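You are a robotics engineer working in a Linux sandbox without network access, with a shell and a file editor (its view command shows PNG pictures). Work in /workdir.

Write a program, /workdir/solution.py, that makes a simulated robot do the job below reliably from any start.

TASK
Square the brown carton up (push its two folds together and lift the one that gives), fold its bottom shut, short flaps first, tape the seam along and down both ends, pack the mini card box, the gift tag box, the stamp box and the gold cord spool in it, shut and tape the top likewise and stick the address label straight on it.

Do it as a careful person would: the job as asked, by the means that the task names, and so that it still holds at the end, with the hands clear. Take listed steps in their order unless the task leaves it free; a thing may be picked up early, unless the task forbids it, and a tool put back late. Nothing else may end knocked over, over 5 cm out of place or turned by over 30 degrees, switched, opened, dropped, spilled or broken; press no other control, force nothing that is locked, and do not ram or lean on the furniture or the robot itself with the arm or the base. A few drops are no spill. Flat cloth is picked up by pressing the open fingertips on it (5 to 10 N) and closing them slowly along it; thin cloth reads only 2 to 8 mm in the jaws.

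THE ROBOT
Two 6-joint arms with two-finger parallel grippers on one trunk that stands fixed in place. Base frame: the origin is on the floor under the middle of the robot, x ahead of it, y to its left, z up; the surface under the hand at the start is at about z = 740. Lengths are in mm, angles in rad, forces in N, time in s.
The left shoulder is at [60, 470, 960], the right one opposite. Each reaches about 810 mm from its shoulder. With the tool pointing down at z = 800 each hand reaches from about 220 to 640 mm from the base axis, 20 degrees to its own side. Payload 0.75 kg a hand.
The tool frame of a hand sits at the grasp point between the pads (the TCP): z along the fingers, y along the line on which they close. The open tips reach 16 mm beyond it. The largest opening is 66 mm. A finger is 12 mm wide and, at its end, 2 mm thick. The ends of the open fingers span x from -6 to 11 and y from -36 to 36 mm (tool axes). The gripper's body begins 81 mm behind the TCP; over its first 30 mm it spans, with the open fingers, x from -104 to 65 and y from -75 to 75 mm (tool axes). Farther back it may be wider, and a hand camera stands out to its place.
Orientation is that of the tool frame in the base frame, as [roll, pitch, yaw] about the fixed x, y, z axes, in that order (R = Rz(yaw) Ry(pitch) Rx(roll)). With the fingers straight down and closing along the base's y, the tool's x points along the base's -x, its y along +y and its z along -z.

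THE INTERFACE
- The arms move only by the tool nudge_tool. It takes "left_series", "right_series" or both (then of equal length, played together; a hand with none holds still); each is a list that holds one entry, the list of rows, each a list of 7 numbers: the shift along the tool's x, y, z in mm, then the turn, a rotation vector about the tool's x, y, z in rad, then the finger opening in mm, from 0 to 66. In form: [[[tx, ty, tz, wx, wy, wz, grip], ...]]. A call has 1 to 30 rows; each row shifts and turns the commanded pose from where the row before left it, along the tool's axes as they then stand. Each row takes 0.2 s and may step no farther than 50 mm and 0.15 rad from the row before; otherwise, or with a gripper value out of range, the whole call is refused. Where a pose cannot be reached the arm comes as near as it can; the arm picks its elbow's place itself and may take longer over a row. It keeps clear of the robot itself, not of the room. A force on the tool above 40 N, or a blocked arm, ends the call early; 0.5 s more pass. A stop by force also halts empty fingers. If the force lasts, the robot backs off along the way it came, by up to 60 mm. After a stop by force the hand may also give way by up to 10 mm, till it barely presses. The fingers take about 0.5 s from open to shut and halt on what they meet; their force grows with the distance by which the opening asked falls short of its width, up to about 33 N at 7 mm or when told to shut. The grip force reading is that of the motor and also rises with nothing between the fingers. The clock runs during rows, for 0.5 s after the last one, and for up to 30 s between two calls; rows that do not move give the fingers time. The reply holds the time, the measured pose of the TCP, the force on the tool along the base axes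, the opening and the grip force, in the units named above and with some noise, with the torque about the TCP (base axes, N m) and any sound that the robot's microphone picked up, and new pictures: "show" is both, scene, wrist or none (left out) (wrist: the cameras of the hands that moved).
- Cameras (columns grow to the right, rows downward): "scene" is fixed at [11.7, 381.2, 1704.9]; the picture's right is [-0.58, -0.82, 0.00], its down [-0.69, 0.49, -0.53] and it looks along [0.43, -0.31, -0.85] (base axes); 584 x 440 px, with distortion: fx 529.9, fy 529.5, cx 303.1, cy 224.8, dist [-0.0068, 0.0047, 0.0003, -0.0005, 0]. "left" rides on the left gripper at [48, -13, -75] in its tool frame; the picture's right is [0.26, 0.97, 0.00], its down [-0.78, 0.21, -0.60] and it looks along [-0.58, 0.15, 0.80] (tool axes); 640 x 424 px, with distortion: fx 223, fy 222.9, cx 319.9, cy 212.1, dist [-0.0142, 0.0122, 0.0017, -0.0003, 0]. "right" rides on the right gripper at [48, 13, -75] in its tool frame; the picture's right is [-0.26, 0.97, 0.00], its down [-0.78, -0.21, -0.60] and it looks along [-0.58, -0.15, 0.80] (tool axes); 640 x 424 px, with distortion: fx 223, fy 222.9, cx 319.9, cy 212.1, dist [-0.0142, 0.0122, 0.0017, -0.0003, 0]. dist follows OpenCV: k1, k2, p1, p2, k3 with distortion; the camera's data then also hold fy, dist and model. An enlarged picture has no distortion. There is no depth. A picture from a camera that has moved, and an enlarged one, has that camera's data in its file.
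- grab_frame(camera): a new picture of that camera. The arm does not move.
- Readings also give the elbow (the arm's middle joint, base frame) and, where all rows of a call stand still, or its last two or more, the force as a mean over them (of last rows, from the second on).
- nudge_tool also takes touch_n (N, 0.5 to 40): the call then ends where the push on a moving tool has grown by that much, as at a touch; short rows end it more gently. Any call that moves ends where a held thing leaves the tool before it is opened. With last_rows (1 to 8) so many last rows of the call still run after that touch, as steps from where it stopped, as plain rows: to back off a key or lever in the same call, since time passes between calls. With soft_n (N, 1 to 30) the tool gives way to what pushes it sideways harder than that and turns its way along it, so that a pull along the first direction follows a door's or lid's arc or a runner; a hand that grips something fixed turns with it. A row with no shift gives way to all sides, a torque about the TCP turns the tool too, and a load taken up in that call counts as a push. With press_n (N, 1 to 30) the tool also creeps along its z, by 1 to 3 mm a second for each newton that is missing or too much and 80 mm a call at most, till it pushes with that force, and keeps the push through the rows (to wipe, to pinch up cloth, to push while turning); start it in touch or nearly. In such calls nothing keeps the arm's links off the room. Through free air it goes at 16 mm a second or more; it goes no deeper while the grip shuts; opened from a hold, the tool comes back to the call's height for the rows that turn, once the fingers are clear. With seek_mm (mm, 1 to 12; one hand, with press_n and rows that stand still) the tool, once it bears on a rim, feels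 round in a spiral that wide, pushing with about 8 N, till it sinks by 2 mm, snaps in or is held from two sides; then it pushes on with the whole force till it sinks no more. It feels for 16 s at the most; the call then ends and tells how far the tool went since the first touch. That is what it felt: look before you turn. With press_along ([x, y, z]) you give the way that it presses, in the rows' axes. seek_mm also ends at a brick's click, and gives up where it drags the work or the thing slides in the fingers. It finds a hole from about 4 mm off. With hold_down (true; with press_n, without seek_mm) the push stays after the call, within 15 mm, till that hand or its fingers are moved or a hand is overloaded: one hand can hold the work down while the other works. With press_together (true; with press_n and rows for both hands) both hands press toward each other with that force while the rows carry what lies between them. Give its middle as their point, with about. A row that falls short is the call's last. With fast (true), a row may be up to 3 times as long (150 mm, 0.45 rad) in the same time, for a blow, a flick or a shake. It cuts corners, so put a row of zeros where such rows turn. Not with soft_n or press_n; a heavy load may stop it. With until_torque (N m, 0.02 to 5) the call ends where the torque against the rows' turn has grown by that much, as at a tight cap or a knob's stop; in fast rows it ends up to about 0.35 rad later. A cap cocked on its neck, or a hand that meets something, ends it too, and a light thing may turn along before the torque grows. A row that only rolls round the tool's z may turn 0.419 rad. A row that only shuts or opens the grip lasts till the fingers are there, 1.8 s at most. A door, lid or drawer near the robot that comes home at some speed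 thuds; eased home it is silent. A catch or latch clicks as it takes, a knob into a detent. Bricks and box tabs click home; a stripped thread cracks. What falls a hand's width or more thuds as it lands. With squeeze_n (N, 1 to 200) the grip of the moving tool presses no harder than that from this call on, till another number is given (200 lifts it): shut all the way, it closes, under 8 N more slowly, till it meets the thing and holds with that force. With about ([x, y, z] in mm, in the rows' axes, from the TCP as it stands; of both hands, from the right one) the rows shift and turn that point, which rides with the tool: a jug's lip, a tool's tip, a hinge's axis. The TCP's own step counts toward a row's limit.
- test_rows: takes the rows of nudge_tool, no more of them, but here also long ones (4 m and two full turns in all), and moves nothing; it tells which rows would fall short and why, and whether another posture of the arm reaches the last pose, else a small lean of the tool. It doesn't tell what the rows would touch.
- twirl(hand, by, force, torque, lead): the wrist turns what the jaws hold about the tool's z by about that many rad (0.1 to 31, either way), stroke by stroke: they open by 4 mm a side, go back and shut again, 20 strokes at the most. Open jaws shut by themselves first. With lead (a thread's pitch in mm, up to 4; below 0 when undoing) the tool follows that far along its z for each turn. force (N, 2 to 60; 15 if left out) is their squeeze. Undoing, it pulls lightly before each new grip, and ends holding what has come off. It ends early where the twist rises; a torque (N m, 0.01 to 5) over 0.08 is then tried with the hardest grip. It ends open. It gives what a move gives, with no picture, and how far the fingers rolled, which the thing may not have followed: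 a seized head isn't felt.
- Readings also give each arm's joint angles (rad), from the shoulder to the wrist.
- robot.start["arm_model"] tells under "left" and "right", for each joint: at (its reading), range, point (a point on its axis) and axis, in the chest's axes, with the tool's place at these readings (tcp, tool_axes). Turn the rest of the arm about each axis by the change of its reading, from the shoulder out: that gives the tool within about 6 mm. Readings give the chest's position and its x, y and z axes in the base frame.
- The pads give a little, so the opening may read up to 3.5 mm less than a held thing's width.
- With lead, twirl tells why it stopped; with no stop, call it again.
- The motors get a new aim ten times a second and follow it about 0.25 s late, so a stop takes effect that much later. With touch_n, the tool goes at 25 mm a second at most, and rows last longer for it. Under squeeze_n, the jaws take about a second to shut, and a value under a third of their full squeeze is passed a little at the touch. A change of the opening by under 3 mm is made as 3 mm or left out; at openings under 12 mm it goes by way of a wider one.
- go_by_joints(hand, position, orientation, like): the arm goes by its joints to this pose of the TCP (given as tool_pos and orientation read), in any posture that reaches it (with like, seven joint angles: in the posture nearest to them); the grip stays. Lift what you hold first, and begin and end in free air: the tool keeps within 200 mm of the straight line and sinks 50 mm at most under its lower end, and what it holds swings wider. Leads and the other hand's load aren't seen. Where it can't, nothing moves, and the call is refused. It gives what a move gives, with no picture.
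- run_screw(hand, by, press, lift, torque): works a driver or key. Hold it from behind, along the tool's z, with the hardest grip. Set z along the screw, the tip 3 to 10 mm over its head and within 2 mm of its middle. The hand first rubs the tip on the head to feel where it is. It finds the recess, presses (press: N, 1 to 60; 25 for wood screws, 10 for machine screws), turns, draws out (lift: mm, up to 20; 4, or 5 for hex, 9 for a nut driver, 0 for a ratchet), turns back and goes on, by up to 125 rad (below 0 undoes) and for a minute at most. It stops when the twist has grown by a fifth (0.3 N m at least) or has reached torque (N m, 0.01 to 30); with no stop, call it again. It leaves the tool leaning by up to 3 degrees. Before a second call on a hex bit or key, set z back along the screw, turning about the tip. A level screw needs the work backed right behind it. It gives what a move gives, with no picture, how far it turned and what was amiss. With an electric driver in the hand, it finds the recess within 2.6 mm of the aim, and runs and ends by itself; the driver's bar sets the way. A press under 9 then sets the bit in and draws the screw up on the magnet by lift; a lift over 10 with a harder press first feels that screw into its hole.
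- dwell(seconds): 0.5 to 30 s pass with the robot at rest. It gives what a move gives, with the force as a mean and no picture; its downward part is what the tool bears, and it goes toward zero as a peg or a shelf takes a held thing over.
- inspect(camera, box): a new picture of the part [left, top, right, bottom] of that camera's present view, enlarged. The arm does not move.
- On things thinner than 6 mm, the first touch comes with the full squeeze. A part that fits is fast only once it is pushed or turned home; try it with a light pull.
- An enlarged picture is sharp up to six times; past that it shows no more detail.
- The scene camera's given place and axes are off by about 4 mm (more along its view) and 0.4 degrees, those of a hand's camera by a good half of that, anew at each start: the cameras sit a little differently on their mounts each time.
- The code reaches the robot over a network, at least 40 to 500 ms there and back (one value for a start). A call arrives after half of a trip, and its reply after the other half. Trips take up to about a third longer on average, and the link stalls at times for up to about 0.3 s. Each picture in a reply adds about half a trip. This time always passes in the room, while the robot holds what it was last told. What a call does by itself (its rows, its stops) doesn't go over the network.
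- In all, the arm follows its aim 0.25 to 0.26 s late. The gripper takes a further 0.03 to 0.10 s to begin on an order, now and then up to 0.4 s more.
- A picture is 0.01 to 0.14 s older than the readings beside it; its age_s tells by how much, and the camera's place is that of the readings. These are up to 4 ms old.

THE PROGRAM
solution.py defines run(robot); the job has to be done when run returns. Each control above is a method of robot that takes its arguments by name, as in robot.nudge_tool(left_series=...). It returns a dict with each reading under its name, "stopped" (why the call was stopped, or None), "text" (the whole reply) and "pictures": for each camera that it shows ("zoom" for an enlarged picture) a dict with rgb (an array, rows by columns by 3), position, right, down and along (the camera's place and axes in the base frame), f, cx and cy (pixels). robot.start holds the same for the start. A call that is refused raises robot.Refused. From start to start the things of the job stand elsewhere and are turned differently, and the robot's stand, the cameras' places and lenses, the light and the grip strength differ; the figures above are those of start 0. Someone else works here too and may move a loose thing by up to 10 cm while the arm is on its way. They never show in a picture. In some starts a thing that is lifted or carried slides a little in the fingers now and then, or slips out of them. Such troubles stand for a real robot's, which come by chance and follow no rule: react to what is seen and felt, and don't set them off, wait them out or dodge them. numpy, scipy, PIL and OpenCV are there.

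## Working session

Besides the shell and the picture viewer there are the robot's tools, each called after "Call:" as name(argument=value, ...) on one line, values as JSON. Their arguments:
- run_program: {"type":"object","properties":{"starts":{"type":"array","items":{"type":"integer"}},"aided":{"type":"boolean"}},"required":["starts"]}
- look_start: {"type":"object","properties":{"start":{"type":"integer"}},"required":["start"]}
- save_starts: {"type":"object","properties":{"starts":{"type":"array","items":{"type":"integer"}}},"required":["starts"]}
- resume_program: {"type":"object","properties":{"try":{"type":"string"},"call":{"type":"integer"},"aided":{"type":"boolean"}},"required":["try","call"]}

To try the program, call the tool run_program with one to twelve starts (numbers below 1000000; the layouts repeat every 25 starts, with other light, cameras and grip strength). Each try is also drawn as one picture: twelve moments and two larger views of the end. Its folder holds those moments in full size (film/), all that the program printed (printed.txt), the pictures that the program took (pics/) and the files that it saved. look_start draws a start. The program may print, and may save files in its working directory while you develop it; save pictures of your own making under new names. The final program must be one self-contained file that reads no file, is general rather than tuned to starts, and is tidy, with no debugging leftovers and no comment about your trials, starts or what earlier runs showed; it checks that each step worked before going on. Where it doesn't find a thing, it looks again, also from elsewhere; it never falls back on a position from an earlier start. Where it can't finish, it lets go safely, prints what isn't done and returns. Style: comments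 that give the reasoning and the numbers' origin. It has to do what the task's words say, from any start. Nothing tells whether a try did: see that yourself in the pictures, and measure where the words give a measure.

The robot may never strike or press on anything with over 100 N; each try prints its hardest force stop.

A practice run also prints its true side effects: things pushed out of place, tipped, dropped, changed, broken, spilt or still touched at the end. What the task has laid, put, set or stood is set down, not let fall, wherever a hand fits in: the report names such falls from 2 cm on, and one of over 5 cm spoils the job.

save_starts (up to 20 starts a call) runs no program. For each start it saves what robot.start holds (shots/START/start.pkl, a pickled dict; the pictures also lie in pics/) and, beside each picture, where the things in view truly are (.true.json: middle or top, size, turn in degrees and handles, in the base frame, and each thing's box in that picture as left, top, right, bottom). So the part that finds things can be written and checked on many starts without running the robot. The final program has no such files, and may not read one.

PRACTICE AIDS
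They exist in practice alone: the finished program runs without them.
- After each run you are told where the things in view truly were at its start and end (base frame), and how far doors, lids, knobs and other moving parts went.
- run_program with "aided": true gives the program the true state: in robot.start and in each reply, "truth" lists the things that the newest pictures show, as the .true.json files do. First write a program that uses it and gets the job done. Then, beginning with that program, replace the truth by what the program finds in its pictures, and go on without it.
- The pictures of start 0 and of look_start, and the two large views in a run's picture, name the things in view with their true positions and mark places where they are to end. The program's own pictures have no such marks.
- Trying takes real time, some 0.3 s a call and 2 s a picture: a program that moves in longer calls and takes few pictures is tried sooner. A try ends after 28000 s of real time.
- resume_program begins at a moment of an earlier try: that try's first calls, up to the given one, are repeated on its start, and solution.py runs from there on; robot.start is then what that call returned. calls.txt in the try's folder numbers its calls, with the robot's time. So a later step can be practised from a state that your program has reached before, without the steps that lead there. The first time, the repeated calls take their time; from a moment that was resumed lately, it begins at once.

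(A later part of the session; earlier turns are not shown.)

```bash
cd /workdir; cat src/c_rig.py; grep -n "ASKEW\|ANY_WAY" src/*.py; cat runs/117_start307/printed.txt | tail -20
```

```text
# ---------------------------------------------------------------------------
# Pictures and motion.
# ---------------------------------------------------------------------------
TABLE = 740.0           # the table's height, the time of a row and the widest opening, as the robot's manual gives them
ROW_S = 0.2
OPEN = 66.0
JOINT_SPEED = 1.2       # rad/s in straight moves; a nearly straight wrist would else whip round
# Fitted to commanded and read joint angles: how far the soft joints give under the arm's own weight and yield to other
# torque (rad per N m), and by how much their friction leaves them behind the command.
JOINT_GIVE = np.array([0.13, 0.13, 0.12, 0.9, 0.7, 2.0]) * DEG
JOINT_YIELD = np.array([0.75, 0.28, 0.25, 0.9, 0.7, 2.5]) * DEG
JOINT_DRAG = np.array([0.27, 0.6, 0.48, 0.12, 0.13, 0.28]) * DEG


def camera_pose(picture):
    u, _, vt = np.linalg.svd(np.column_stack([picture["right"], picture["down"], picture["along"]]))
    return pose(picture["position"], u @ vt)


class View:
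    """A picture without distortion, the pose of its camera (x right, y down, z along) and its arm's joint readings."""

    def __init__(self, picture, T, name, read_q=None):
        self.T, self.name, self.read_q = T, name, read_q
        self.f = float(picture["f"])
        self.centre = np.array([picture["cx"], picture["cy"]]) - 0.5        # counted from the pixels' middles
        self.rgb = np.ascontiguousarray(picture["rgb"])
        if picture.get("dist") is not None:
            K = np.array([[self.f, 0, self.centre[0]], [0, picture["fy"], self.centre[1]], [0, 0, 1]])
            even = K.copy()
            even[1, 1] = self.f
            maps = cv2.initUndistortRectifyMap(K, np.array(picture["dist"], float), None, even,
                                               self.rgb.shape[1::-1], cv2.CV_32FC1)
            self.rgb = cv2.remap(self.rgb, *maps, cv2.INTER_CUBIC, borderMode=cv2.BORDER_REPLICATE)
        self.size = np.array(self.rgb.shape[1::-1])

    @property
    def eye(self):
        return self.T[:3, 3]

    def project(self, P):
        Q = (np.asarray(P, float) - self.eye) @ self.T[:3, :3]
        return self.f * Q[..., :2] / np.maximum(Q[..., 2:], 1.0) + self.centre

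    def rays(self, uv):
        xy = (np.asarray(uv, float) - self.centre) / self.f
        d = np.concatenate([xy, np.ones_like(xy[..., :1])], -1) @ self.T[:3, :3].T
        return d / np.linalg.norm(d, axis=-1, keepdims=True)

    def hit(self, uv, height):
        """Where the rays of these pixels cross a level plane."""
        d = self.rays(uv)
        return self.eye + d * ((height - self.eye[2]) / np.minimum(d[..., 2:], -1e-3))

    def holds(self, uv, margin=2):
        return ((uv >= margin) & (uv <= self.size - 1 - margin)).all(-1)


def sample(image, uv):
    """Values of an image at pixel places of any array shape."""
    flat = np.clip(uv, -9, 9999).astype(np.float32).reshape(-1, 2)
    n = len(flat)
    grid = np.concatenate([flat, np.zeros((512 - n % 512, 2), np.float32)]).reshape(-1, 512, 2)
    values = cv2.remap(image, grid, None, cv2.INTER_LINEAR)
    return values.reshape(-1, *image.shape[2:])[:n].reshape(uv.shape[:-1] + image.shape[2:])


class Arm:
    """What is known of one arm. `aim` is where the tool should truly be, `command` what the robot holds."""

    def __init__(self, name, start):
        self.name = name
        self.stated = Chain(start["arm_model"][name], np.array(start["chest position"]))
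        self.chain = copy.copy(self.stated)     # with the shoulder where it truly is
        self.offset = np.zeros(6)       # true minus read joint angles, from the calibration
        self.mount = np.eye(4)          # the camera's true pose in its stated pose
        self.load = None                # mass (kg) and middle (tool frame) of what the hand holds
        self.carried = None             # balls that cover it
        self.grip = OPEN
        self.read(start)
        self.resume()

    def read(self, reply):
        key = self.name + "_"
        self.read_pose = pose(reply[key + "tool_pos"],
                              Rotation.from_euler("xyz", reply[key + "orientation"]).as_matrix())
        self.read_q = self.chain.angles(reply[key + "joint angles"])
        self.force = np.array(reply[key + "ft_force"])
        self.width = reply[key + "gripper_width"]

    def resume(self):
        """Go on from where the arm stands, as the robot does after a stop."""
        self.aim_q = self.q
        self.command = self.read_pose
        self.drag = np.zeros(6)
        self.bias = np.zeros(6)

    @property
    def q(self):
        return self.read_q + self.offset

    @property
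    def now(self):
        return self.chain.forward(self.q)

    @property
    def aim(self):
        return self.chain.forward(self.aim_q)

    @property
    def flipped(self):
        """Whether the wrist is bent backward."""
        return self.aim_q[4] < 0

    def solve(self, T):
        """Angles for a tool pose, with the wrist bent the way that it is now."""
        return self.chain.inverse(T, flip=self.flipped)

    def leg(self, A, B):
        """Distance, angle and the largest turn of a joint between two tool poses."""
        return (*gap(A, B), np.abs(wrap(self.solve(A) - self.solve(B))).max())

    def order(self, q):
        """The pose to command so that the joints truly come to q, in spite of sag and friction."""
        self.drag = np.clip(self.drag + 4 * (q - self.aim_q), -JOINT_DRAG, JOINT_DRAG)
        self.bias = self.bias * np.exp(-np.abs(q - self.aim_q).max())
        self.aim_q = q
        own = self.chain.weight(q)
        sag = JOINT_GIVE * own + JOINT_YIELD * (self.chain.weight(q, self.load) - own)
        return self.stated.forward(q - self.offset - sag + self.drag + self.bias)

    def pressing(self, T, force, point=(0, 0, 16)):
        """The aim that leaves the tool at T while this point of it pushes with the force (N, base frame)."""
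        q = self.solve(T)
        torque = self.chain.jacobian(q).T @ np.r_[force, np.cross(T[:3, :3] @ point, force)] / 1000
        return self.chain.forward(q + JOINT_YIELD * torque)

    def row(self, q):
        """The next row toward these angles, kept just within the limits of 50 mm and 0.15 rad."""
        step = inv(self.command) @ self.order(q)
        shift, turn = step[:3, 3], rotvec(step[:3, :3])
        cut = min(1.0, 49.0 / (np.linalg.norm(shift) + 1e-9), 0.147 / (np.linalg.norm(turn) + 1e-9))
        shift, turn = np.round(shift * cut, 1), np.round(turn * cut, 3)
        self.command = self.command @ pose(shift, rot(turn))
        return shift.tolist() + turn.tolist() + [float(self.grip)]


class Rig:
    """The robot, moved and seen in true coordinates."""

    def __init__(self, robot):
        self.robot = robot
        self.arms = {h: Arm(h, robot.start) for h in HANDS}
        self.left, self.right = self.arms["left"], self.arms["right"]
        self.lenses = {c: {k: v for k, v in p.items() if k != "rgb"} | {"size": p["rgb"].shape[1::-1]}
                       for c, p in robot.start["pictures"].items()}
        self.scene_pose = camera_pose(self.lenses["scene"])
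        self.heard = ""
        for h, arm in self.arms.items():
            arm.camera = inv(arm.read_pose) @ camera_pose(self.lenses[h])

    def call(self, control, **arguments):
        try:
            reply = getattr(self.robot, control)(**arguments)
        except self.robot.Refused as refusal:
            raise Trouble("the robot refused: %s" % refusal)
        for h, arm in self.arms.items():
            if h + "_tool_pos" in reply:
                arm.read(reply)
        self.heard += " ".join(line for line in reply["text"].split("\n") if "heard:" in line)
        return reply

    def camera(self, name):
        if name == "scene":
            return self.scene_pose
        arm = self.arms[name]
        return arm.now @ arm.camera @ arm.mount

    def look(self, name, points=None, margin=1.15):
        """A picture; with points, enlarged (6 times at most) so that it just shows them."""
        T, lens = self.camera(name), self.lenses[name]
        origin = T, name, self.arms[name].read_q if name in HANDS else None
        if points is not None:
            Q = at(inv(T), points).reshape(-1, 3)
            uv = lens["f"] * Q[:, :2] / np.maximum(Q[:, 2:], 1.0) + [lens["cx"], lens["cy"]]
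            size = np.array(lens["size"], float)
            low, high = np.clip(uv.min(0), 0, size), np.clip(uv.max(0), 0, size)
            half = size / 2 * np.clip(((high - low) / size).max() * margin, 1 / 6, 1)
            if half[0] < 0.45 * size[0]:
                middle = np.clip((low + high) / 2, half, size - half)
                box = np.round(np.r_[middle - half, middle + half]).astype(int).tolist()
                return View(self.call("inspect", camera=name, box=box)["pictures"]["zoom"], *origin)
        return View(self.call("grab_frame", camera=name)["pictures"][name], *origin)

    def play(self, joints, **options):
        """Run the arms through these true joint angles, one row each. Tells whether all rows ran."""
        count = len(next(iter(joints.values())))
        for first in range(0, count, 30):
            series = {h + "_series": [[self.arms[h].row(q) for q in qs[first:first + 30]]] for h, qs in joints.items()}
            reply = self.call("nudge_tool", **series, **options)
            if reply["stopped"] or "out of reach" in reply["text"]:
                print("A move ended early: %s." % (reply["stopped"] or "out of reach"))
                self.anchor()
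                return False
        return True

    def move(self, speed=150.0, spin=0.6, rest=0, squeeze=None, **paths):
        """Straight moves through the given poses; both hands pass their poses at the same moments."""
        paths = {h: [self.arms[h].aim] + (list(p) if isinstance(p, list) else [p]) for h, p in paths.items()}
        legs = max(len(p) for p in paths.values())
        paths = {h: p + p[-1:] * (legs - len(p)) for h, p in paths.items()}
        steps = np.max([[self.arms[h].leg(a, b) for a, b in zip(p, p[1:])] for h, p in paths.items()], 0)
        clock = np.r_[0, np.cumsum(np.maximum((steps / [speed, spin, JOINT_SPEED]).max(1), 1e-3))]
        # Every corner of a long leg gets a row of its own; short legs are run through.
        marks = [0.0]
        for a, b in zip(clock, clock[1:]):
            if b - marks[-1] > 0.6 * ROW_S or b == clock[-1]:
                rows = max(1, int(np.ceil((b - marks[-1]) / ROW_S - 0.05)))
                marks += np.linspace(marks[-1], b, rows + 1)[1:].tolist()
        joints = {}
        for h, path in paths.items():
            chain, q, joints[h] = self.arms[h].chain, self.arms[h].aim_q, []
            for t in marks[1:] + marks[-1:] * rest:
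                k = min(np.searchsorted(clock, t - 1e-9) - 1, legs - 2)
                q = chain.inverse(blend(path[k], path[k + 1], (t - clock[k]) / (clock[k + 1] - clock[k])), q)
                joints[h].append(q)
        return self.play(joints, **({} if squeeze is None else {"squeeze_n": squeeze}))

    def rows_of(self, rest=0, pace=0.45, **ways):
        """Postures, one a row, that take the arms through these true joint angles and end together."""
        joints = {}
        for h, way in ways.items():
            arm, joints[h] = self.arms[h], []
            for a, b in zip([arm.aim_q] + way, way):
                poses = [arm.chain.forward(k) for k in np.linspace(a, b, 9)]
                far, turn = np.array([gap(*pair) for pair in zip(poses, poses[1:])]).max(0) * 8
                count = max(np.abs(b - a).max() / (2 * pace * ROW_S), far / (100 * pace), turn / (0.3 * pace))
                joints[h] += list(np.linspace(a, b, int(count) + 3)[1:])
        count = max(len(qs) for qs in joints.values()) + 1 + rest
        return {h: qs + qs[-1:] * (count - len(qs)) for h, qs in joints.items()}

    def jump(self, hand, q):
        """Let the robot plan the way to these true joint angles; this may change the wrist posture."""
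        arm = self.arms[hand]
        arm.bias = np.zeros(6)
        T = arm.order(q)
        try:
            reply = self.call("go_by_joints", hand=hand, position=T[:3, 3].tolist(),
                              orientation=Rotation.from_matrix(T[:3, :3]).as_euler("xyz").tolist(),
                              like=arm.chain.reading(q - arm.offset))
        except Trouble as refusal:
            reply = {"stopped": str(refusal)}
        if reply["stopped"]:
            print("A move ended early: %s." % reply["stopped"])
            arm.resume()
            return False
        arm.command = T
        arm.aim_q = arm.chain.inverse(arm.aim, arm.q)
        return True

    def anchor(self, rise=0.0):
        """Fix the commanded pose by a move to it. Rows count from it, but a stop changes it and no reading tells it."""
        for arm in self.arms.values():
            arm.resume()
        for h, arm in self.arms.items():
            self.jump(h, arm.q - [0, rise, 0, 0, 0, 0])

    def settle(self, *hands, tolerance=1.2, tries=3):
        """In free air, trim the commands till the tools stand at their aims."""
        for _ in range(tries):
            late = [arm for h, arm in self.arms.items()
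                    if h in hands and gap(arm.now, arm.aim) @ np.array([1, 100]) > tolerance + 0.5]
            if not late:
                return
            for arm in late:
                error = arm.aim_q - arm.q
                error[np.abs(error) < 0.0012] = 0
                arm.bias = arm.bias + 0.8 * error
                arm.drag = np.where(error == 0, arm.drag, np.sign(error) * JOINT_DRAG)
            if not self.play({arm.name: [arm.aim_q] * 3 for arm in late}):
                raise Trouble("a hand is blocked")

    def fingers(self, squeeze=None, rows=4, **widths):
        """Open or shut the jaws; they take up to 4 rows for it, and 6 under a set squeeze."""
        for h, width in widths.items():
            self.arms[h].grip = width
        self.play({h: [self.arms[h].aim_q] * rows for h in widths},
                  **({} if squeeze is None else {"squeeze_n": squeeze}))

src/f_things.py:72:        return Thing(solids, {"brown": walls}, solids, self.T[2, 3] - TABLE, ASKEW)
src/f_things.py:170:ASKEW, ANY_WAY = range(-42, 43, 7), range(0, 180, 10)
src/f_things.py:186:    return Thing(body, {colour: lid}, body, 4, ANY_WAY)
src/f_things.py:198:    return Thing(placed(ON_SIDE, spool.solids), {"brown": flanges}, placed(ON_SIDE, spool.bulk), 2, ANY_WAY)
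src/f_things.py:205:    return Thing(body, {"grey": rim}, body, 0, ANY_WAY)
src/f_things.py:216:    return Thing(solids, patches, bulk, GUN_HEIGHT, ASKEW)
src/f_things.py:223:    return Thing([sheet], {"white": paper}, [], 2 * (WALL_HALF[1] + BOARD), ANY_WAY)
src/f_things.py:230:    return Thing(label.solids + body, label.patches | {"dark": rim}, body, 75, ASKEW)
src/g_see.py:316:def search_carton(sights, guesses, others, reach, turns=ASKEW):
src/h_job.py:226:    def seek_carton(self, reach=140, turns=ASKEW):
src/h_job.py:255:                self.seek_carton(320, ANY_WAY)      # all that the hands reach
Trouble: a move did not run through.
Trouble: the right hand has no room to handle the tape gun.
Trouble: the right hand has no room to handle the tape gun.
Trouble: the right hand has no room to handle the tape gun.
Trouble: the right hand has no room to handle the tape gun.
Trouble: the right hand has no room to handle the tape gun.
Not done: shut and tape the top, stick the label on.
```

```bash
cd /workdir; sed -n 100,236p src/f_things.py; cat fake.py dr.py; cat src/x_main.py src/x_dev.py
```

```text
def lying_carton(floor, skew, folds=np.zeros((2, 4))):
    """The carton on a long wall, bottom flaps toward the robot."""
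    middle = SHORT / 2 * np.array([np.cos(skew), 0, np.sin(skew)]) + BOARD * Z
    return Carton(floor @ pose(middle, rx(np.pi / 2)), skew, folds)


# The tape gun's frame: origin in the middle of its roller, x from the handle to the roller, z along the roller,
# upward as it lies on its side.
ROLLER = 11.8                               # radius
GUN_HEIGHT = 30.0                           # of its frame above the table
GUN_ROLL = np.array([-104.5, 58.5, 0])      # middle of the roll of tape
GUN_MIDDLE = np.array([-120.0, 50, 0])      # middle of gravity
GUN_TIP = np.array([-182.0, 31, -16])       # where the fingertips go
GUN_HELD = np.array([-182.0, 31, -5])       # where the pads then bear
GUN_HAND_ROOM = box(HERE, [-205, 0, -30], [-160, 78, 250])      # what the hand needs over the handle of the lying gun


def gun_balls():
    """As hand_balls, in the gun's frame; the roller itself is left out, since it is meant to touch."""
    rim = [(*(GUN_ROLL + 40 * level(a))[:2], z, 15, 6) for a in np.arange(8) * np.pi / 4 for z in (-15, 14)]
    return np.array(rim + [(x, 31, 0, 19, 8) for x in (-200, -230, -260, -285)]
                    + [(-38, 12, z, 16, 2) for z in (-14, 10)], float)


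def gun_grip(tilt):
    """The hand takes the handle just behind the roll, where the weight twists the grip least, leaning forward
    (degrees)."""
    return tip_pose(GUN_TIP + [0.7 * tilt, 0, 0], axes(ry(-tilt * DEG) @ -Z, y=-Y))


def gun_pose(roller, elevation, way):
    """The gun upright, with its handle pointing along `way` and raised by the elevation (degrees)."""
    return pose(roller, axes(np.cross(Z, way), x=-np.cos(elevation * DEG) * way - np.sin(elevation * DEG) * Z))


# Size of each of the goods, and its place in the carton: toward the left arm, across and above the floor. They
# are piled up at one end, so that the short flap at the other end has room to be creased.
GOODS = {"mini card box": ((120, 56, 34), (34, 38, 0)), "gift tag box": ((104, 54, 28), (36, -38, 0)),
         "stamp box": ((70, 48, 30), (35, 38, 34)), "gold cord spool": ((46, 46, 34), (35, -38, 28))}
ON_GOODS = 108      # degrees at which the other short flap comes to lie on the pile
ON_SIDE = pose([-17, 0, 23], ry(np.pi / 2))     # the spool's frame when it lies on its side, from under its middle


def good_balls(size):
    """As hand_balls, in the frame on the middle of a good's foot."""
    r = size[2] / 2
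    return np.array([(x * (size[0] / 2 - r + 3), y * (size[1] / 2 - r + 3), r, r, 4)
                     for x in (-1, 0, 1) for y in (-1, 1)])


# The label's frame, and the feeder's, lies on the middle of the edge that sticks out, with x along the label.
LABEL = (114.0, 76.0)
PINCH = np.array([13.0, 0, 0])      # where it is held; some 22 mm of it stick out
DROOP = 21 * DEG                    # by how much its far end bends down when it is held level


def hanging_label(F, droop):
    """The edges of the label that is pinched in the frame F, bent like a beam under its own weight, and the frame of
    its free end."""
    edges, length, half = [], (LABEL[0] - PINCH[0]) / 4, LABEL[1] / 2
    for bend in np.diff(1 - (1 - np.array([0, 1, 3, 5, 7]) / 8) ** 3):
        F = F @ pose(R=ry(bend * droop)) @ pose(length * X)
        edges += [box(F, [-length, y, 0], [0, y, 0.2]) for y in (-half, half)]
    return edges + [box(F, [0, -half, 0], [0, half, 0.2])], F


# A thing in its own frame: the solids whose edges show, points on it by their colour, the boxes to keep clear of,
# the frame's height above the table, and the turns (degrees) that are tried in a search for it.
Thing = namedtuple("Thing", "solids patches bulk height turns")
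ASKEW, ANY_WAY = range(-42, 43, 7), range(0, 180, 10)


def grid(xs, ys, z):
    return np.array([(x, y, z) for x in xs for y in ys], float)


def ring(middle, radius):
    return np.array([middle + radius * level(a) for a in np.arange(10) * np.pi / 5])


def box_model(name, colour):
    """One of the boxes; the tray's floor is 4 mm above the table."""
    x, y, z = GOODS[name][0]
    body = [box(HERE, [-x / 2, -y / 2, 0], [x / 2, y / 2, z])]
    lid = grid(np.linspace(8 - x / 2, x / 2 - 8, 6), np.linspace(8 - y / 2, y / 2 - 8, 4), z)
    return Thing(body, {colour: lid}, body, 4, ANY_WAY)


def spool_model():
    """Two flanges, the cord between them and the bore."""
    solids = [cylinder(HERE, *sizes) for sizes in ((23, 32, 34), (23, 0, 2), (20, 2, 32), (3.5, 30, 34.2))]
    return box_model("gold cord spool", "brown")._replace(solids=solids, turns=[0])


def lying_spool_model():
    """The spool on its side, with its axis along x."""
    spool, flanges = spool_model(), at(ON_SIDE, np.r_[ring(0 * Z, 14), ring(34 * Z, 14)])
    return Thing(placed(ON_SIDE, spool.solids), {"brown": flanges}, placed(ON_SIDE, spool.bulk), 2, ANY_WAY)


def tray_model():
    """Its colour shows only along the rim, round the goods."""
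    body = [box(HERE, [-95, -135, 0], [95, 135, 7])]
    rim = np.r_[grid((-84, 84), range(-120, 121, 30), 5), grid(range(-60, 61, 30), (-126, 126), 5)]
    return Thing(body, {"grey": rim}, body, 0, ANY_WAY)


def gun_model():
    """The roll of tape on its red hub, the roller and the red handle."""
    solids = [cylinder(pose(GUN_ROLL), *sizes) for sizes in ((53.5, -24, 24), (36.5, 20, 25), (14, 20, 28))]
    solids += [cylinder(HERE, ROLLER, -25, 25), box(HERE, [-299, 20.5, -15], [-164, 41.5, 13])]
    patches = {"red": np.r_[ring(GUN_ROLL + 25 * Z, 25), grid(range(-290, -170, 12), [31], 10)],
               "amber": ring(GUN_ROLL + 24 * Z, 46)}
    bulk = [box(pose(GUN_ROLL, rz(a * DEG)), [-54, -22, -30], [54, 22, 28]) for a in (0, 45, 90, 135)]
    bulk += [box(HERE, [-60, -14, -30], [13, 40, 26]), box(HERE, [-302, 19, -19], [-140, 43, 17])]
    return Thing(solids, patches, bulk, GUN_HEIGHT, ASKEW)


def label_model():
    """The label as it lies on the shut carton."""
    sheet = box(HERE, [0, -LABEL[1] / 2, 0], [LABEL[0], LABEL[1] / 2, 0.3])
    paper = grid(np.linspace(6, LABEL[0] - 6, 6), (-33, -11, 11, 33), 0)
    return Thing([sheet], {"white": paper}, [], 2 * (WALL_HALF[1] + BOARD), ANY_WAY)


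def feeder_model():
    """A dark block with the label on it."""
    label, body = label_model(), [box(HERE, [24, -60, -75], [142, 60, 0])]
    rim = np.r_[grid(range(45, 136, 18), (-50, 50), 0), grid([130], (-25, 0, 25), 0)]
    return Thing(label.solids + body, label.patches | {"dark": rim}, body, 75, ASKEW)


THINGS = {"mini card box": box_model("mini card box", "blue"), "gift tag box": box_model("gift tag box", "green"),
          "stamp box": box_model("stamp box", "red"), "gold cord spool": spool_model(),
          "lying spool": lying_spool_model(), "tray": tray_model(), "tape gun": gun_model(), "label": label_model(),
          "label feeder": feeder_model()}
# a stand-in robot without physics: arms go exactly where told, perception is ideal. For checking plans offline.
exec(open('/workdir/pl.py').read())
class FakeRig(Rig):
    def call(self, control, **kw): return {'stopped': None, 'text': ''}
    def jump(self, h, q): a = self.arms[h]; a.aim_q = q; a.read_q = q - a.offset; return True
    def play(self, joints, **o):
        n = len(next(iter(joints.values()))); self.rows = getattr(self, 'rows', 0) + n + 4 * int(np.ceil(n / 30)); self.heard += 'rip'
        for h, qs in joints.items():
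            a = self.arms[h]
            for q in qs:
                if a.chain.room(q) < 0.02: print('  !! limit', h, np.round(q / DEG), [f.name for f in traceback.extract_stack()][-6:-2]); break
            for p, q in zip([a.aim_q] + list(qs), qs):
                if np.abs(p - q).max() > 0.5: print('  !! jump', h, np.round(p / DEG), np.round(q / DEG), [f.name for f in traceback.extract_stack()][-6:-2]); break
            a.aim_q = qs[-1]; a.read_q = qs[-1] - a.offset; a.width = max(a.grip, 20)
        return True
NOISE = [0, np.random.default_rng(0)]
def _fit_carton(sights, c, screens):
    k, r = NOISE
    if k: c = c.but(T=pose(c.T[:3, 3] + k * np.r_[r.normal(0, 6, 2), 0], rz(k * r.normal(0, 2) * DEG) @ c.T[:3, :3]), skew=c.skew + k * r.normal(0, 2) * DEG * (c.skew > 1 and not any(c.taped)))
    return c, 0, 1.0
fit_carton = _fit_carton
def search_carton(sights, guesses, *a): return guesses[0], 0, 1.0
def find(sights, thing, T, *a): return T
def match(sights, thing, T, *a): return T, 1.0, 0
def fit(sights, f, sig, *a): return np.zeros(len(sig)), 0, 1.0
def tape_gaps(*a): return 0
Job.sights = lambda *a: []
def fake(job): job.rig.__class__ = FakeRig; return job
def ckjob(a):
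    p = a.split(':'); return fake(load('runs/%s/ck_%03d.pkl' % (p[0].replace('_', '_start'), int(p[1])))['job'])
def fakejob(n):
    start = pickle.load(open('/workdir/shots/%d/start.pkl' % n, 'rb'))
    class R: pass
    r = R(); r.start = start; job = fake(Job(r)); T = {}
    for f in glob.glob('/workdir/shots/%d/pics/000_*.true.json' % n):
        for t in json.load(open(f))['things']: T[t['name']] = t
    if 'brown carton' not in T or 'goods tray' not in T: return None
    c = T['brown carton']
    T.setdefault('red tape gun', dict(centre=[c['centre'][0] + 15, c['centre'][1] - 365, 0], yaw=0))
    T.setdefault('address label', dict(centre=[400, c['centre'][1] - 560, 815], yaw=-90))
    tr = true_frame('tray', T)
    for k, n in enumerate(GOODS): T.setdefault(n, dict(centre=at(tr, [[0, 88, 0], [0, 0, 0], [-40, -88, 0], [50, -88, 0]][k]), yaw=T['goods tray']['yaw']))
    for n in ['tray', 'tape gun', 'label feeder'] + list(GOODS):
        job.places[n] = true_frame(n, T); job.things[n] = placed(job.places[n], THINGS[n].bulk)
    job.carton = job.last_seen = lying_carton(pose([*c['centre'][:2], TABLE], rz(c['yaw'] * DEG)), FLAT)
    job.things['leaflet'] = [box(pose([max(770, c['centre'][0] + 340), 0, 873], axes([-0.9, 0, 0.42], y=Z)), [-300, -150, -5], [300, 150, 5])]
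    corner = [job.corners("label feeder")[:, 0].max() + 15, job.corners("tape gun")[:, 1].min() - 15, TABLE]
    job.things["rest"] = [box(pose(corner), [0, 0, 0], [400, -400, 110])]
    return job
# dr.py run:ck [steps] : dry run from a checkpoint
exec(open('/workdir/fake.py').read())
job = ckjob(sys.argv[1]) if ':' in sys.argv[1] else fakejob(int(sys.argv[1]))
for k in range(int(sys.argv[2]) if len(sys.argv) > 2 else 1):
    s = job.next_step(); print('==', s[0].__name__, s[1:], cstr(job.carton))
    try: s[0](*s[1:])
    except Trouble as t: print('Trouble', t); break
RESUME = []
STOP = None
def run(robot):
    instrument()
    job = restore_any(robot, RESUME) if RESUME else Job(Spy(robot))
    try: job.work()
    except Stop: pass

import re, pickle, os, sys, json, traceback, time as _time
np.set_printoptions(linewidth=200, suppress=True, precision=2)
_dbg = []
def DEBUG(d): _dbg.append(d)
class Spy:
    """Counts calls and keeps the newest truth."""
    def __init__(self, robot, n=0):
        self._r, self.n, self.start, self.Refused, self.truth, self.log = robot, n, robot.start, robot.Refused, {}, []
        self.since = {}; self._take(robot.start)
    def _take(self, r):
        self.last = r
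        if 'time_s' in r: self.t = r['time_s']
        if r.get('pictures'):
            self.fresh = {t['name']: t for t in r.get('truth') or []}
            self.truth.update(self.fresh); self.since.update(self.fresh)
        else: self.since = {}
    def __getattr__(self, name):
        f = getattr(self._r, name)
        def g(**kw):
            r = f(**kw); self.n += 1; self._take(r)
            extra = [l for l in r['text'].split('\n') if not re.fullmatch(r'stops so far: \d+, the hardest at \d+ N', l) and not l.startswith(('left_', 'right_', 'time_s', 'chest', 'left joints', 'right joints'))]
            if name == 'nudge_tool' and extra: print('   [call %d] %s' % (self.n, ' | '.join(extra)[:300]))
            return r
        return g
def dump(obj):
    if isinstance(obj, (Rig, Arm, Chain, View)) or type(obj).__name__ in ('Job', 'Carton', 'Gun'):
        return ('#obj', type(obj).__name__, {k: dump(v) for k, v in obj.__dict__.items() if k not in ('robot', 'left', 'right') and not callable(v)})
    if type(obj).__name__ == 'Held': return ('#held', obj.arm.name) + tuple(obj[1:])
    if isinstance(obj, dict): return {k: dump(v) for k, v in obj.items()}
    if isinstance(obj, (list, tuple)): return type(obj)(dump(v) for v in obj)
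    return obj
def undump(d):
    if isinstance(d, tuple) and len(d) == 3 and isinstance(d[0], str) and d[0] == '#obj':
        o = object.__new__(globals()[d[1]]); o.__dict__.update(undump(d[2]))
        if d[1] == 'Job' and getattr(o, 'held', None): o.held = Held(o.rig.arms[o.held[1]], *o.held[2:])
        if d[1] == 'Carton': o.__dict__.setdefault('taped', (False, bool(o.folds[1, 1] > 1)))
        if d[1] == 'Job': o.__dict__.setdefault('strips', [0, 0]); o.__dict__.setdefault('gun_home', None); o.__dict__.setdefault('fresh_tape', False)
        if d[1] == 'Rig': o.left, o.right = o.arms['left'], o.arms['right']
        return o
    if isinstance(d, dict): return {k: undump(v) for k, v in d.items()}
    if isinstance(d, (list, tuple)): return type(d)(undump(v) for v in d)
    return d

def checkpoint(job, name):
    """Save the state so that a later run can resume here."""
    n = job.rig.robot.n
    pickle.dump(dump(dict(job=job, n=n, truth=job.rig.robot.truth)), open('ck_%s.pkl' % name, 'wb'))
    print('== checkpoint %s at call %d, t=%.1f' % (name, n, job.rig.robot.t))
def restore_any(robot, options):
    def miss(o):
        run, name = o; d = undump(pickle.load(open('/workdir/runs/%s/%s.pkl' % (run, ('ck_%03d' if os.path.exists('/workdir/runs/%s/ck_%03d.pkl' % (run, name)) else 'see_%03d') % name), 'rb')))
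        return sum(np.abs(a.read_q - a.chain.angles(robot.start[h + '_joint angles'])).sum() for h, a in d['job'].rig.arms.items())
    return restore(robot, *min(options, key=miss))
def restore(robot, run, name):
    d = undump(pickle.load(open('/workdir/runs/%s/%s.pkl' % (run, ('ck_%03d' if os.path.exists('/workdir/runs/%s/ck_%03d.pkl' % (run, name)) else 'see_%03d') % name), 'rb'))); d.setdefault('n', name)
    job = d['job']; job.rig.robot = Spy(robot, d['n']); job.rig.robot.truth = d['truth'] | job.rig.robot.truth
    for h, a in job.rig.arms.items():
        was = a.read_q; a.read(robot.start)
        if np.abs(was - a.read_q).max() > 0.01: print('!! resume mismatch', h, was, a.read_q)
    return job
def keep(name, obj): pickle.dump(dump(obj), open(name + '.pkl', 'wb'))
def tell(rig, label='', look=True):
    """Print the carton's true state."""
    if look: rig.look('scene')
    T = rig.robot.fresh; s = label + ' [%d]' % rig.robot.n
    if 'brown carton' in T: c = T['brown carton']; s += ' C %s yaw %s tilt %s' % (c['centre'], c['yaw'], c['tilt'])
    if 'brown carton inside' in T: s += ' in %s' % T['brown carton inside']['top']
    for n, t in sorted(T.items()):
        if 'now' in t and abs(t['now']) > 0.5 and n not in ('brown carton back wall',): s += ' %s=%d' % (''.join(w[0] if w not in ('back',) else 'K' for w in n.split()[2:]), t['now'])
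    for h, a in rig.arms.items(): s += ' |%s d%s F%s w%.0f' % (h[0], np.round(a.now[:3, 3] - a.aim[:3, 3]), np.round(a.force), a.width)
    print(s)
def gun_truth(rig):
    t = rig.robot.fresh.get('red tape gun'); return t and {k: t[k] for k in ('centre', 'yaw', 'tilt', 'handles') if k in t}

import builtins
def print(*a, **k):
    if os.path.basename(sys.argv[0]).startswith('robot_link') or 'robot_link' in str(sys.modules.get('__main__')):
        with open('log.txt', 'a') as f: builtins.print(*a, **k, file=f)
        if not str(a[0] if a else '').startswith(('Trouble', 'Not done', 'The ')): return
    builtins.print(*a, **k)
```

```bash
cd /workdir; sed -n 205,353p src/g_see.py; grep -n "def blend" -A8 src/a_geom.py; cat ed.py
```

```text
    shown, hit = np.concatenate([o.hits(P) for o, P in varied(x)], 1)
    return (x * spread)[:count], sum(o.score(P) for o, P in varied(x)), (hit.sum() + 4) / (shown.sum() + 10)


def moved(T, x):
    """The frame shifted by x[:3] and turned by x[3:6] (degrees), along and about the base's axes."""
    return pose(T[:3, 3] + x[:3], rot(np.asarray(x[3:6]) * DEG) @ T[:3, :3])


def search(sights, thing, T, reach, step):
    """The two likeliest frames of a thing, of those that are T shifted along the table within the reach, and turned."""
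    shifts = np.mgrid[-reach:reach + 1:5.0, -reach:reach + 1:5.0, :1].reshape(3, -1, 1).transpose(1, 2, 0)
    found = []
    for turn in thing.turns:
        F = moved(T, [0, 0, 0, 0, 0, turn])
        colours = np.max([[sight.coloured(sight.tones(at(F, P) + shifts), colour).mean(-1)
                           for colour, P in thing.patches.items()] for sight in sights], 0).mean(0)
        near = colours > 0.7 * colours.max() - 1e-6     # colours are cheap to test, so they sift the places first
        outlines = [Outline(sight, placed(F, thing.solids), placed(F, thing.solids), step) for sight in sights]
        edges = sum(o.score(o.P + shifts[near], 4.0) for o in outlines) / (sum(len(o.P) for o in outlines) + 1)
        like = 0.5 * colours[near] + 2 * edges
        found.append((like.max(), shifted(F, shifts[near][like.argmax(), 0])))
    return [F for _, F in sorted(found, key=lambda pair: -pair[0])[:2]]


def colour_share(sights, T, patches, others):
    """The share of each patch that some sight shows in its colour, of what is in view; the mean of these, or a half if
    none is in view."""
    shares = []
    for colour, points in patches.items():
        P = at(T, points)
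        shown = np.array([sight.shows(P) & unhidden(P, sight.view.eye, others) for sight in sights])
        right = shown & [sight.coloured(sight.tones(P), colour) for sight in sights]
        shares += [right.any(0).sum() / shown.any(0).sum()] if shown.any(0).mean() > 0.25 else []
    return np.mean(shares or 0.5)


def match(sights, thing, T, others, reach, step=6.0):
    """The best frame for a thing that lies level, at T or within the reach of it, and the shares of its edges and of
    its colours that are seen there. Another place has to be clearly better than T."""
    fits = []
    for F in [T] + search(sights, thing, T, reach, step * step / 3.5):
        x, score, share = fit(sights, lambda x: placed(moved(F, x), thing.solids), [5, 5, 2, 0.3, 0.3, 4], others, step)
        colours = colour_share(sights, moved(F, x), thing.patches, others)
        fits.append((max(score, 0) * (0.2 + colours) * (1.15 if F is T else 1), moved(F, x), share, colours))
    return max(fits, key=lambda found: found[0])[1:]


def find(*where):
    """As match, but gives just the frame, or None. The fewer colours agree, the more edges have to."""
    F, share, colours = match(*where)
    return F if share > max(FOUND, 1.1 - colours) else None


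def fit_carton(sights, guess, others):
    """The carton near the guess, its score and the share of its edges that were found."""
    def refined(carton, tries):
        def varied(x):
            return carton.but(T=moved(carton.T, x), skew=carton.skew + x[6] * DEG,
                              folds=dict(enumerate(carton.folds[0] + x[7:] * DEG)))

        # How far a step leaves the carton from where it was meant to be: shift, turn, skew and the four folds.
        if carton.skew < 4 * DEG:
            spread = [8, 8, 1, 0.2, 0.2, 3] + [0.3] * 5
        else:
            spread = [8, 8, 3, 1, 1, 3, 4] + [0.3 if carton.taped[0] else 6] * 4
        x, score, share = fit(sights, lambda x: varied(x).solids(), spread, others, 12.0, tries)
        return varied(x), score, share

    carton, score, share = refined(refined(guess, 400)[0], 200)
    if share < GONE or carton.skew < 45 * DEG or carton.taped[0]:
        return carton, score, share
    # A flap may stand far from where it was expected, so each is tried at all its angles.
    angles = np.arange(-60, 140, 2.5) * DEG
    for wall in (1, 3, 0, 2):
        if wall == 0 and carton.folds[0, [1, 3]].min() > 35 * DEG:
            break       # the long flaps hide the short ones
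        flaps = [carton.plate(i, end=end) for i in range(4) for end in (0, 1) if (i, end) != (wall, 0)]
        screens = others + flaps + carton.walls()
        votes = np.zeros(len(angles))
        for sight in sights:
            outline = Outline(sight, [carton.plate(wall, a) for a in angles], screens, 24.0)
            shown, hit = outline.hits(within=2.5)
            votes += np.bincount(outline.owner, hit - 0.3 * shown, len(angles))
        if votes.max() > 4 + votes[np.abs(angles - carton.folds[0, wall]) < 4 * DEG].max(initial=0):
            other = refined(carton.but(folds={wall: angles[votes.argmax()]}), 0)
            if other[1] > score + 12:
                carton, score, share = other
    if guess.folds[0].min() > 85 * DEG:
        # A strip that broke off early may hold the flaps shut, and its edges would pass for theirs.
        shut, *merits = refined(carton.but(folds=dict(enumerate(guess.folds[0])), taped=True), 200)
        NOTE("strip", score, merits[0])
        if merits[0] > score:
            return shut.but(taped=False), *merits
    return carton, score, share


def carton_tracks(sights, carton):
    """Tracks for the calibration: the middles of the carton's boards, as each single sight shows them."""
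    def shape(x):
        return carton.but(T=moved(carton.T, x)).boxes()

    tracks = []
    for k, sight in enumerate(sights):
        x, _, share = fit([sight], shape, [8, 8, 5, 1, 1, 2], [])
        P = np.array([T[:3, 3] for T, _ in shape(x)])
        tracks += [(n, k, *sight.view.project(P[n]), 0.7, carton.boxes()[n][0][2, 3])
                   for n in np.flatnonzero(sight.shows(P)) if share > FOUND]
    return np.reshape(tracks, (-1, 6))


def search_carton(sights, guesses, others, reach, turns=ASKEW):
    """As fit_carton, for a carton that is shaped like one of the guesses but may stand well off its place. The open
    tube looks alike from both ends, so a later guess has to be clearly better than an earlier one."""
    best = None, 0, 0
    for guess in guesses:
        for F in search(sights, guess.thing()._replace(turns=turns), pose(guess.T[:3, 3]), reach, 40.0):
            found = fit_carton(sights, guess.carried(F), others)
            if found[1] > 1.1 * best[1]:
                best = found
    return best


def tape_gaps(sights, carton, others):
    """At how many of 21 places, along the seam of end 0 and down both walls, the tape is seen to be missing.

    Its redness, log(red / green) + log(red / blue), exceeds that of the board beside it by 0.6 or more on top, and
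    still by 0.2 on a wall that is seen against the light. Bare board varies by 0.05.
    """
    top, end = WALL_HALF[1] + BOARD + 1, LONG / 2 + BOARD + 1
    places = np.array([(x, 0, top) for x in np.linspace(-104, 104, 15)]
                      + [(x, 0, top - down) for x in (-end, end) for down in (14, 22, 30)])
    on_top = places[:, 2:] == top
    normals = np.where(on_top, Z, np.sign(places) * X)
    across = np.where(on_top, [-11, 11, -42, 42], [-4, 4, -42, 42])     # two spots on the tape, two beside it
    P = at(carton.T, (places[:, None] + across[..., None] * Y).reshape(-1, 3))
    seen, taped = np.zeros((2, len(places)), bool)
    for sight in sights:
        toward = at(inv(carton.T), sight.view.eye) - places
        facing = (toward * normals).sum(1) > 0.25 * np.linalg.norm(toward, axis=1)
        shown = facing & (sight.shows(P) & unhidden(P, sight.view.eye, others)).reshape(-1, 4).all(1)
        redness = (sight.tones(P) @ [2, -1, -1]).reshape(-1, 4)
        excess = redness[:, :2].min(1) - redness[:, 2:].mean(1)
        NOTE("  tape", sight.view.name, *np.where(shown, np.round(10 * excess).astype(int).astype(str), "-"))
        seen |= shown
        taped |= shown & (excess > np.where(on_top[:, 0], 0.3, 0.1))
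    NOTE("tape", "".join("-.T"[int(a) + int(b)] for a, b in zip(seen, taped)))
    NOTE("tails", tail_lengths(sights, carton))
    return (seen & ~taped).sum()
95:def blend(A, B, s):
96-    R = A[:3, :3] @ rot(s * rotvec(A[:3, :3].T @ B[:3, :3]))
97-    return pose(A[:3, 3] + s * (B[:3, 3] - A[:3, 3]), R)
98-
99-
100-def gap(A, B):
101-    """Distance and angle between two poses."""
102-    return np.linalg.norm(A[:3, 3] - B[:3, 3]), np.linalg.norm(rotvec(A[:3, :3].T @ B[:3, :3]))
103-
# tiny editing helper: exec(open('ed.py').read()); op('src/x.py'); rep(a,b); swap(a,b,new); wr()
def op(p):
    global s,_p
    _p=p; s=open('/workdir/'+p).read()
def wr(): open('/workdir/'+_p,'w').write(s)
def rep(a,b,n=1):
    global s
    assert s.count(a)>=1,a
    s=s.replace(a,b) if n==0 else s.replace(a,b,n)
def swap(a,b,new):
    global s
    i=s.index(a); j=s.index(b,i) if b else len(s); s=s[:i]+new+s[j:]
```

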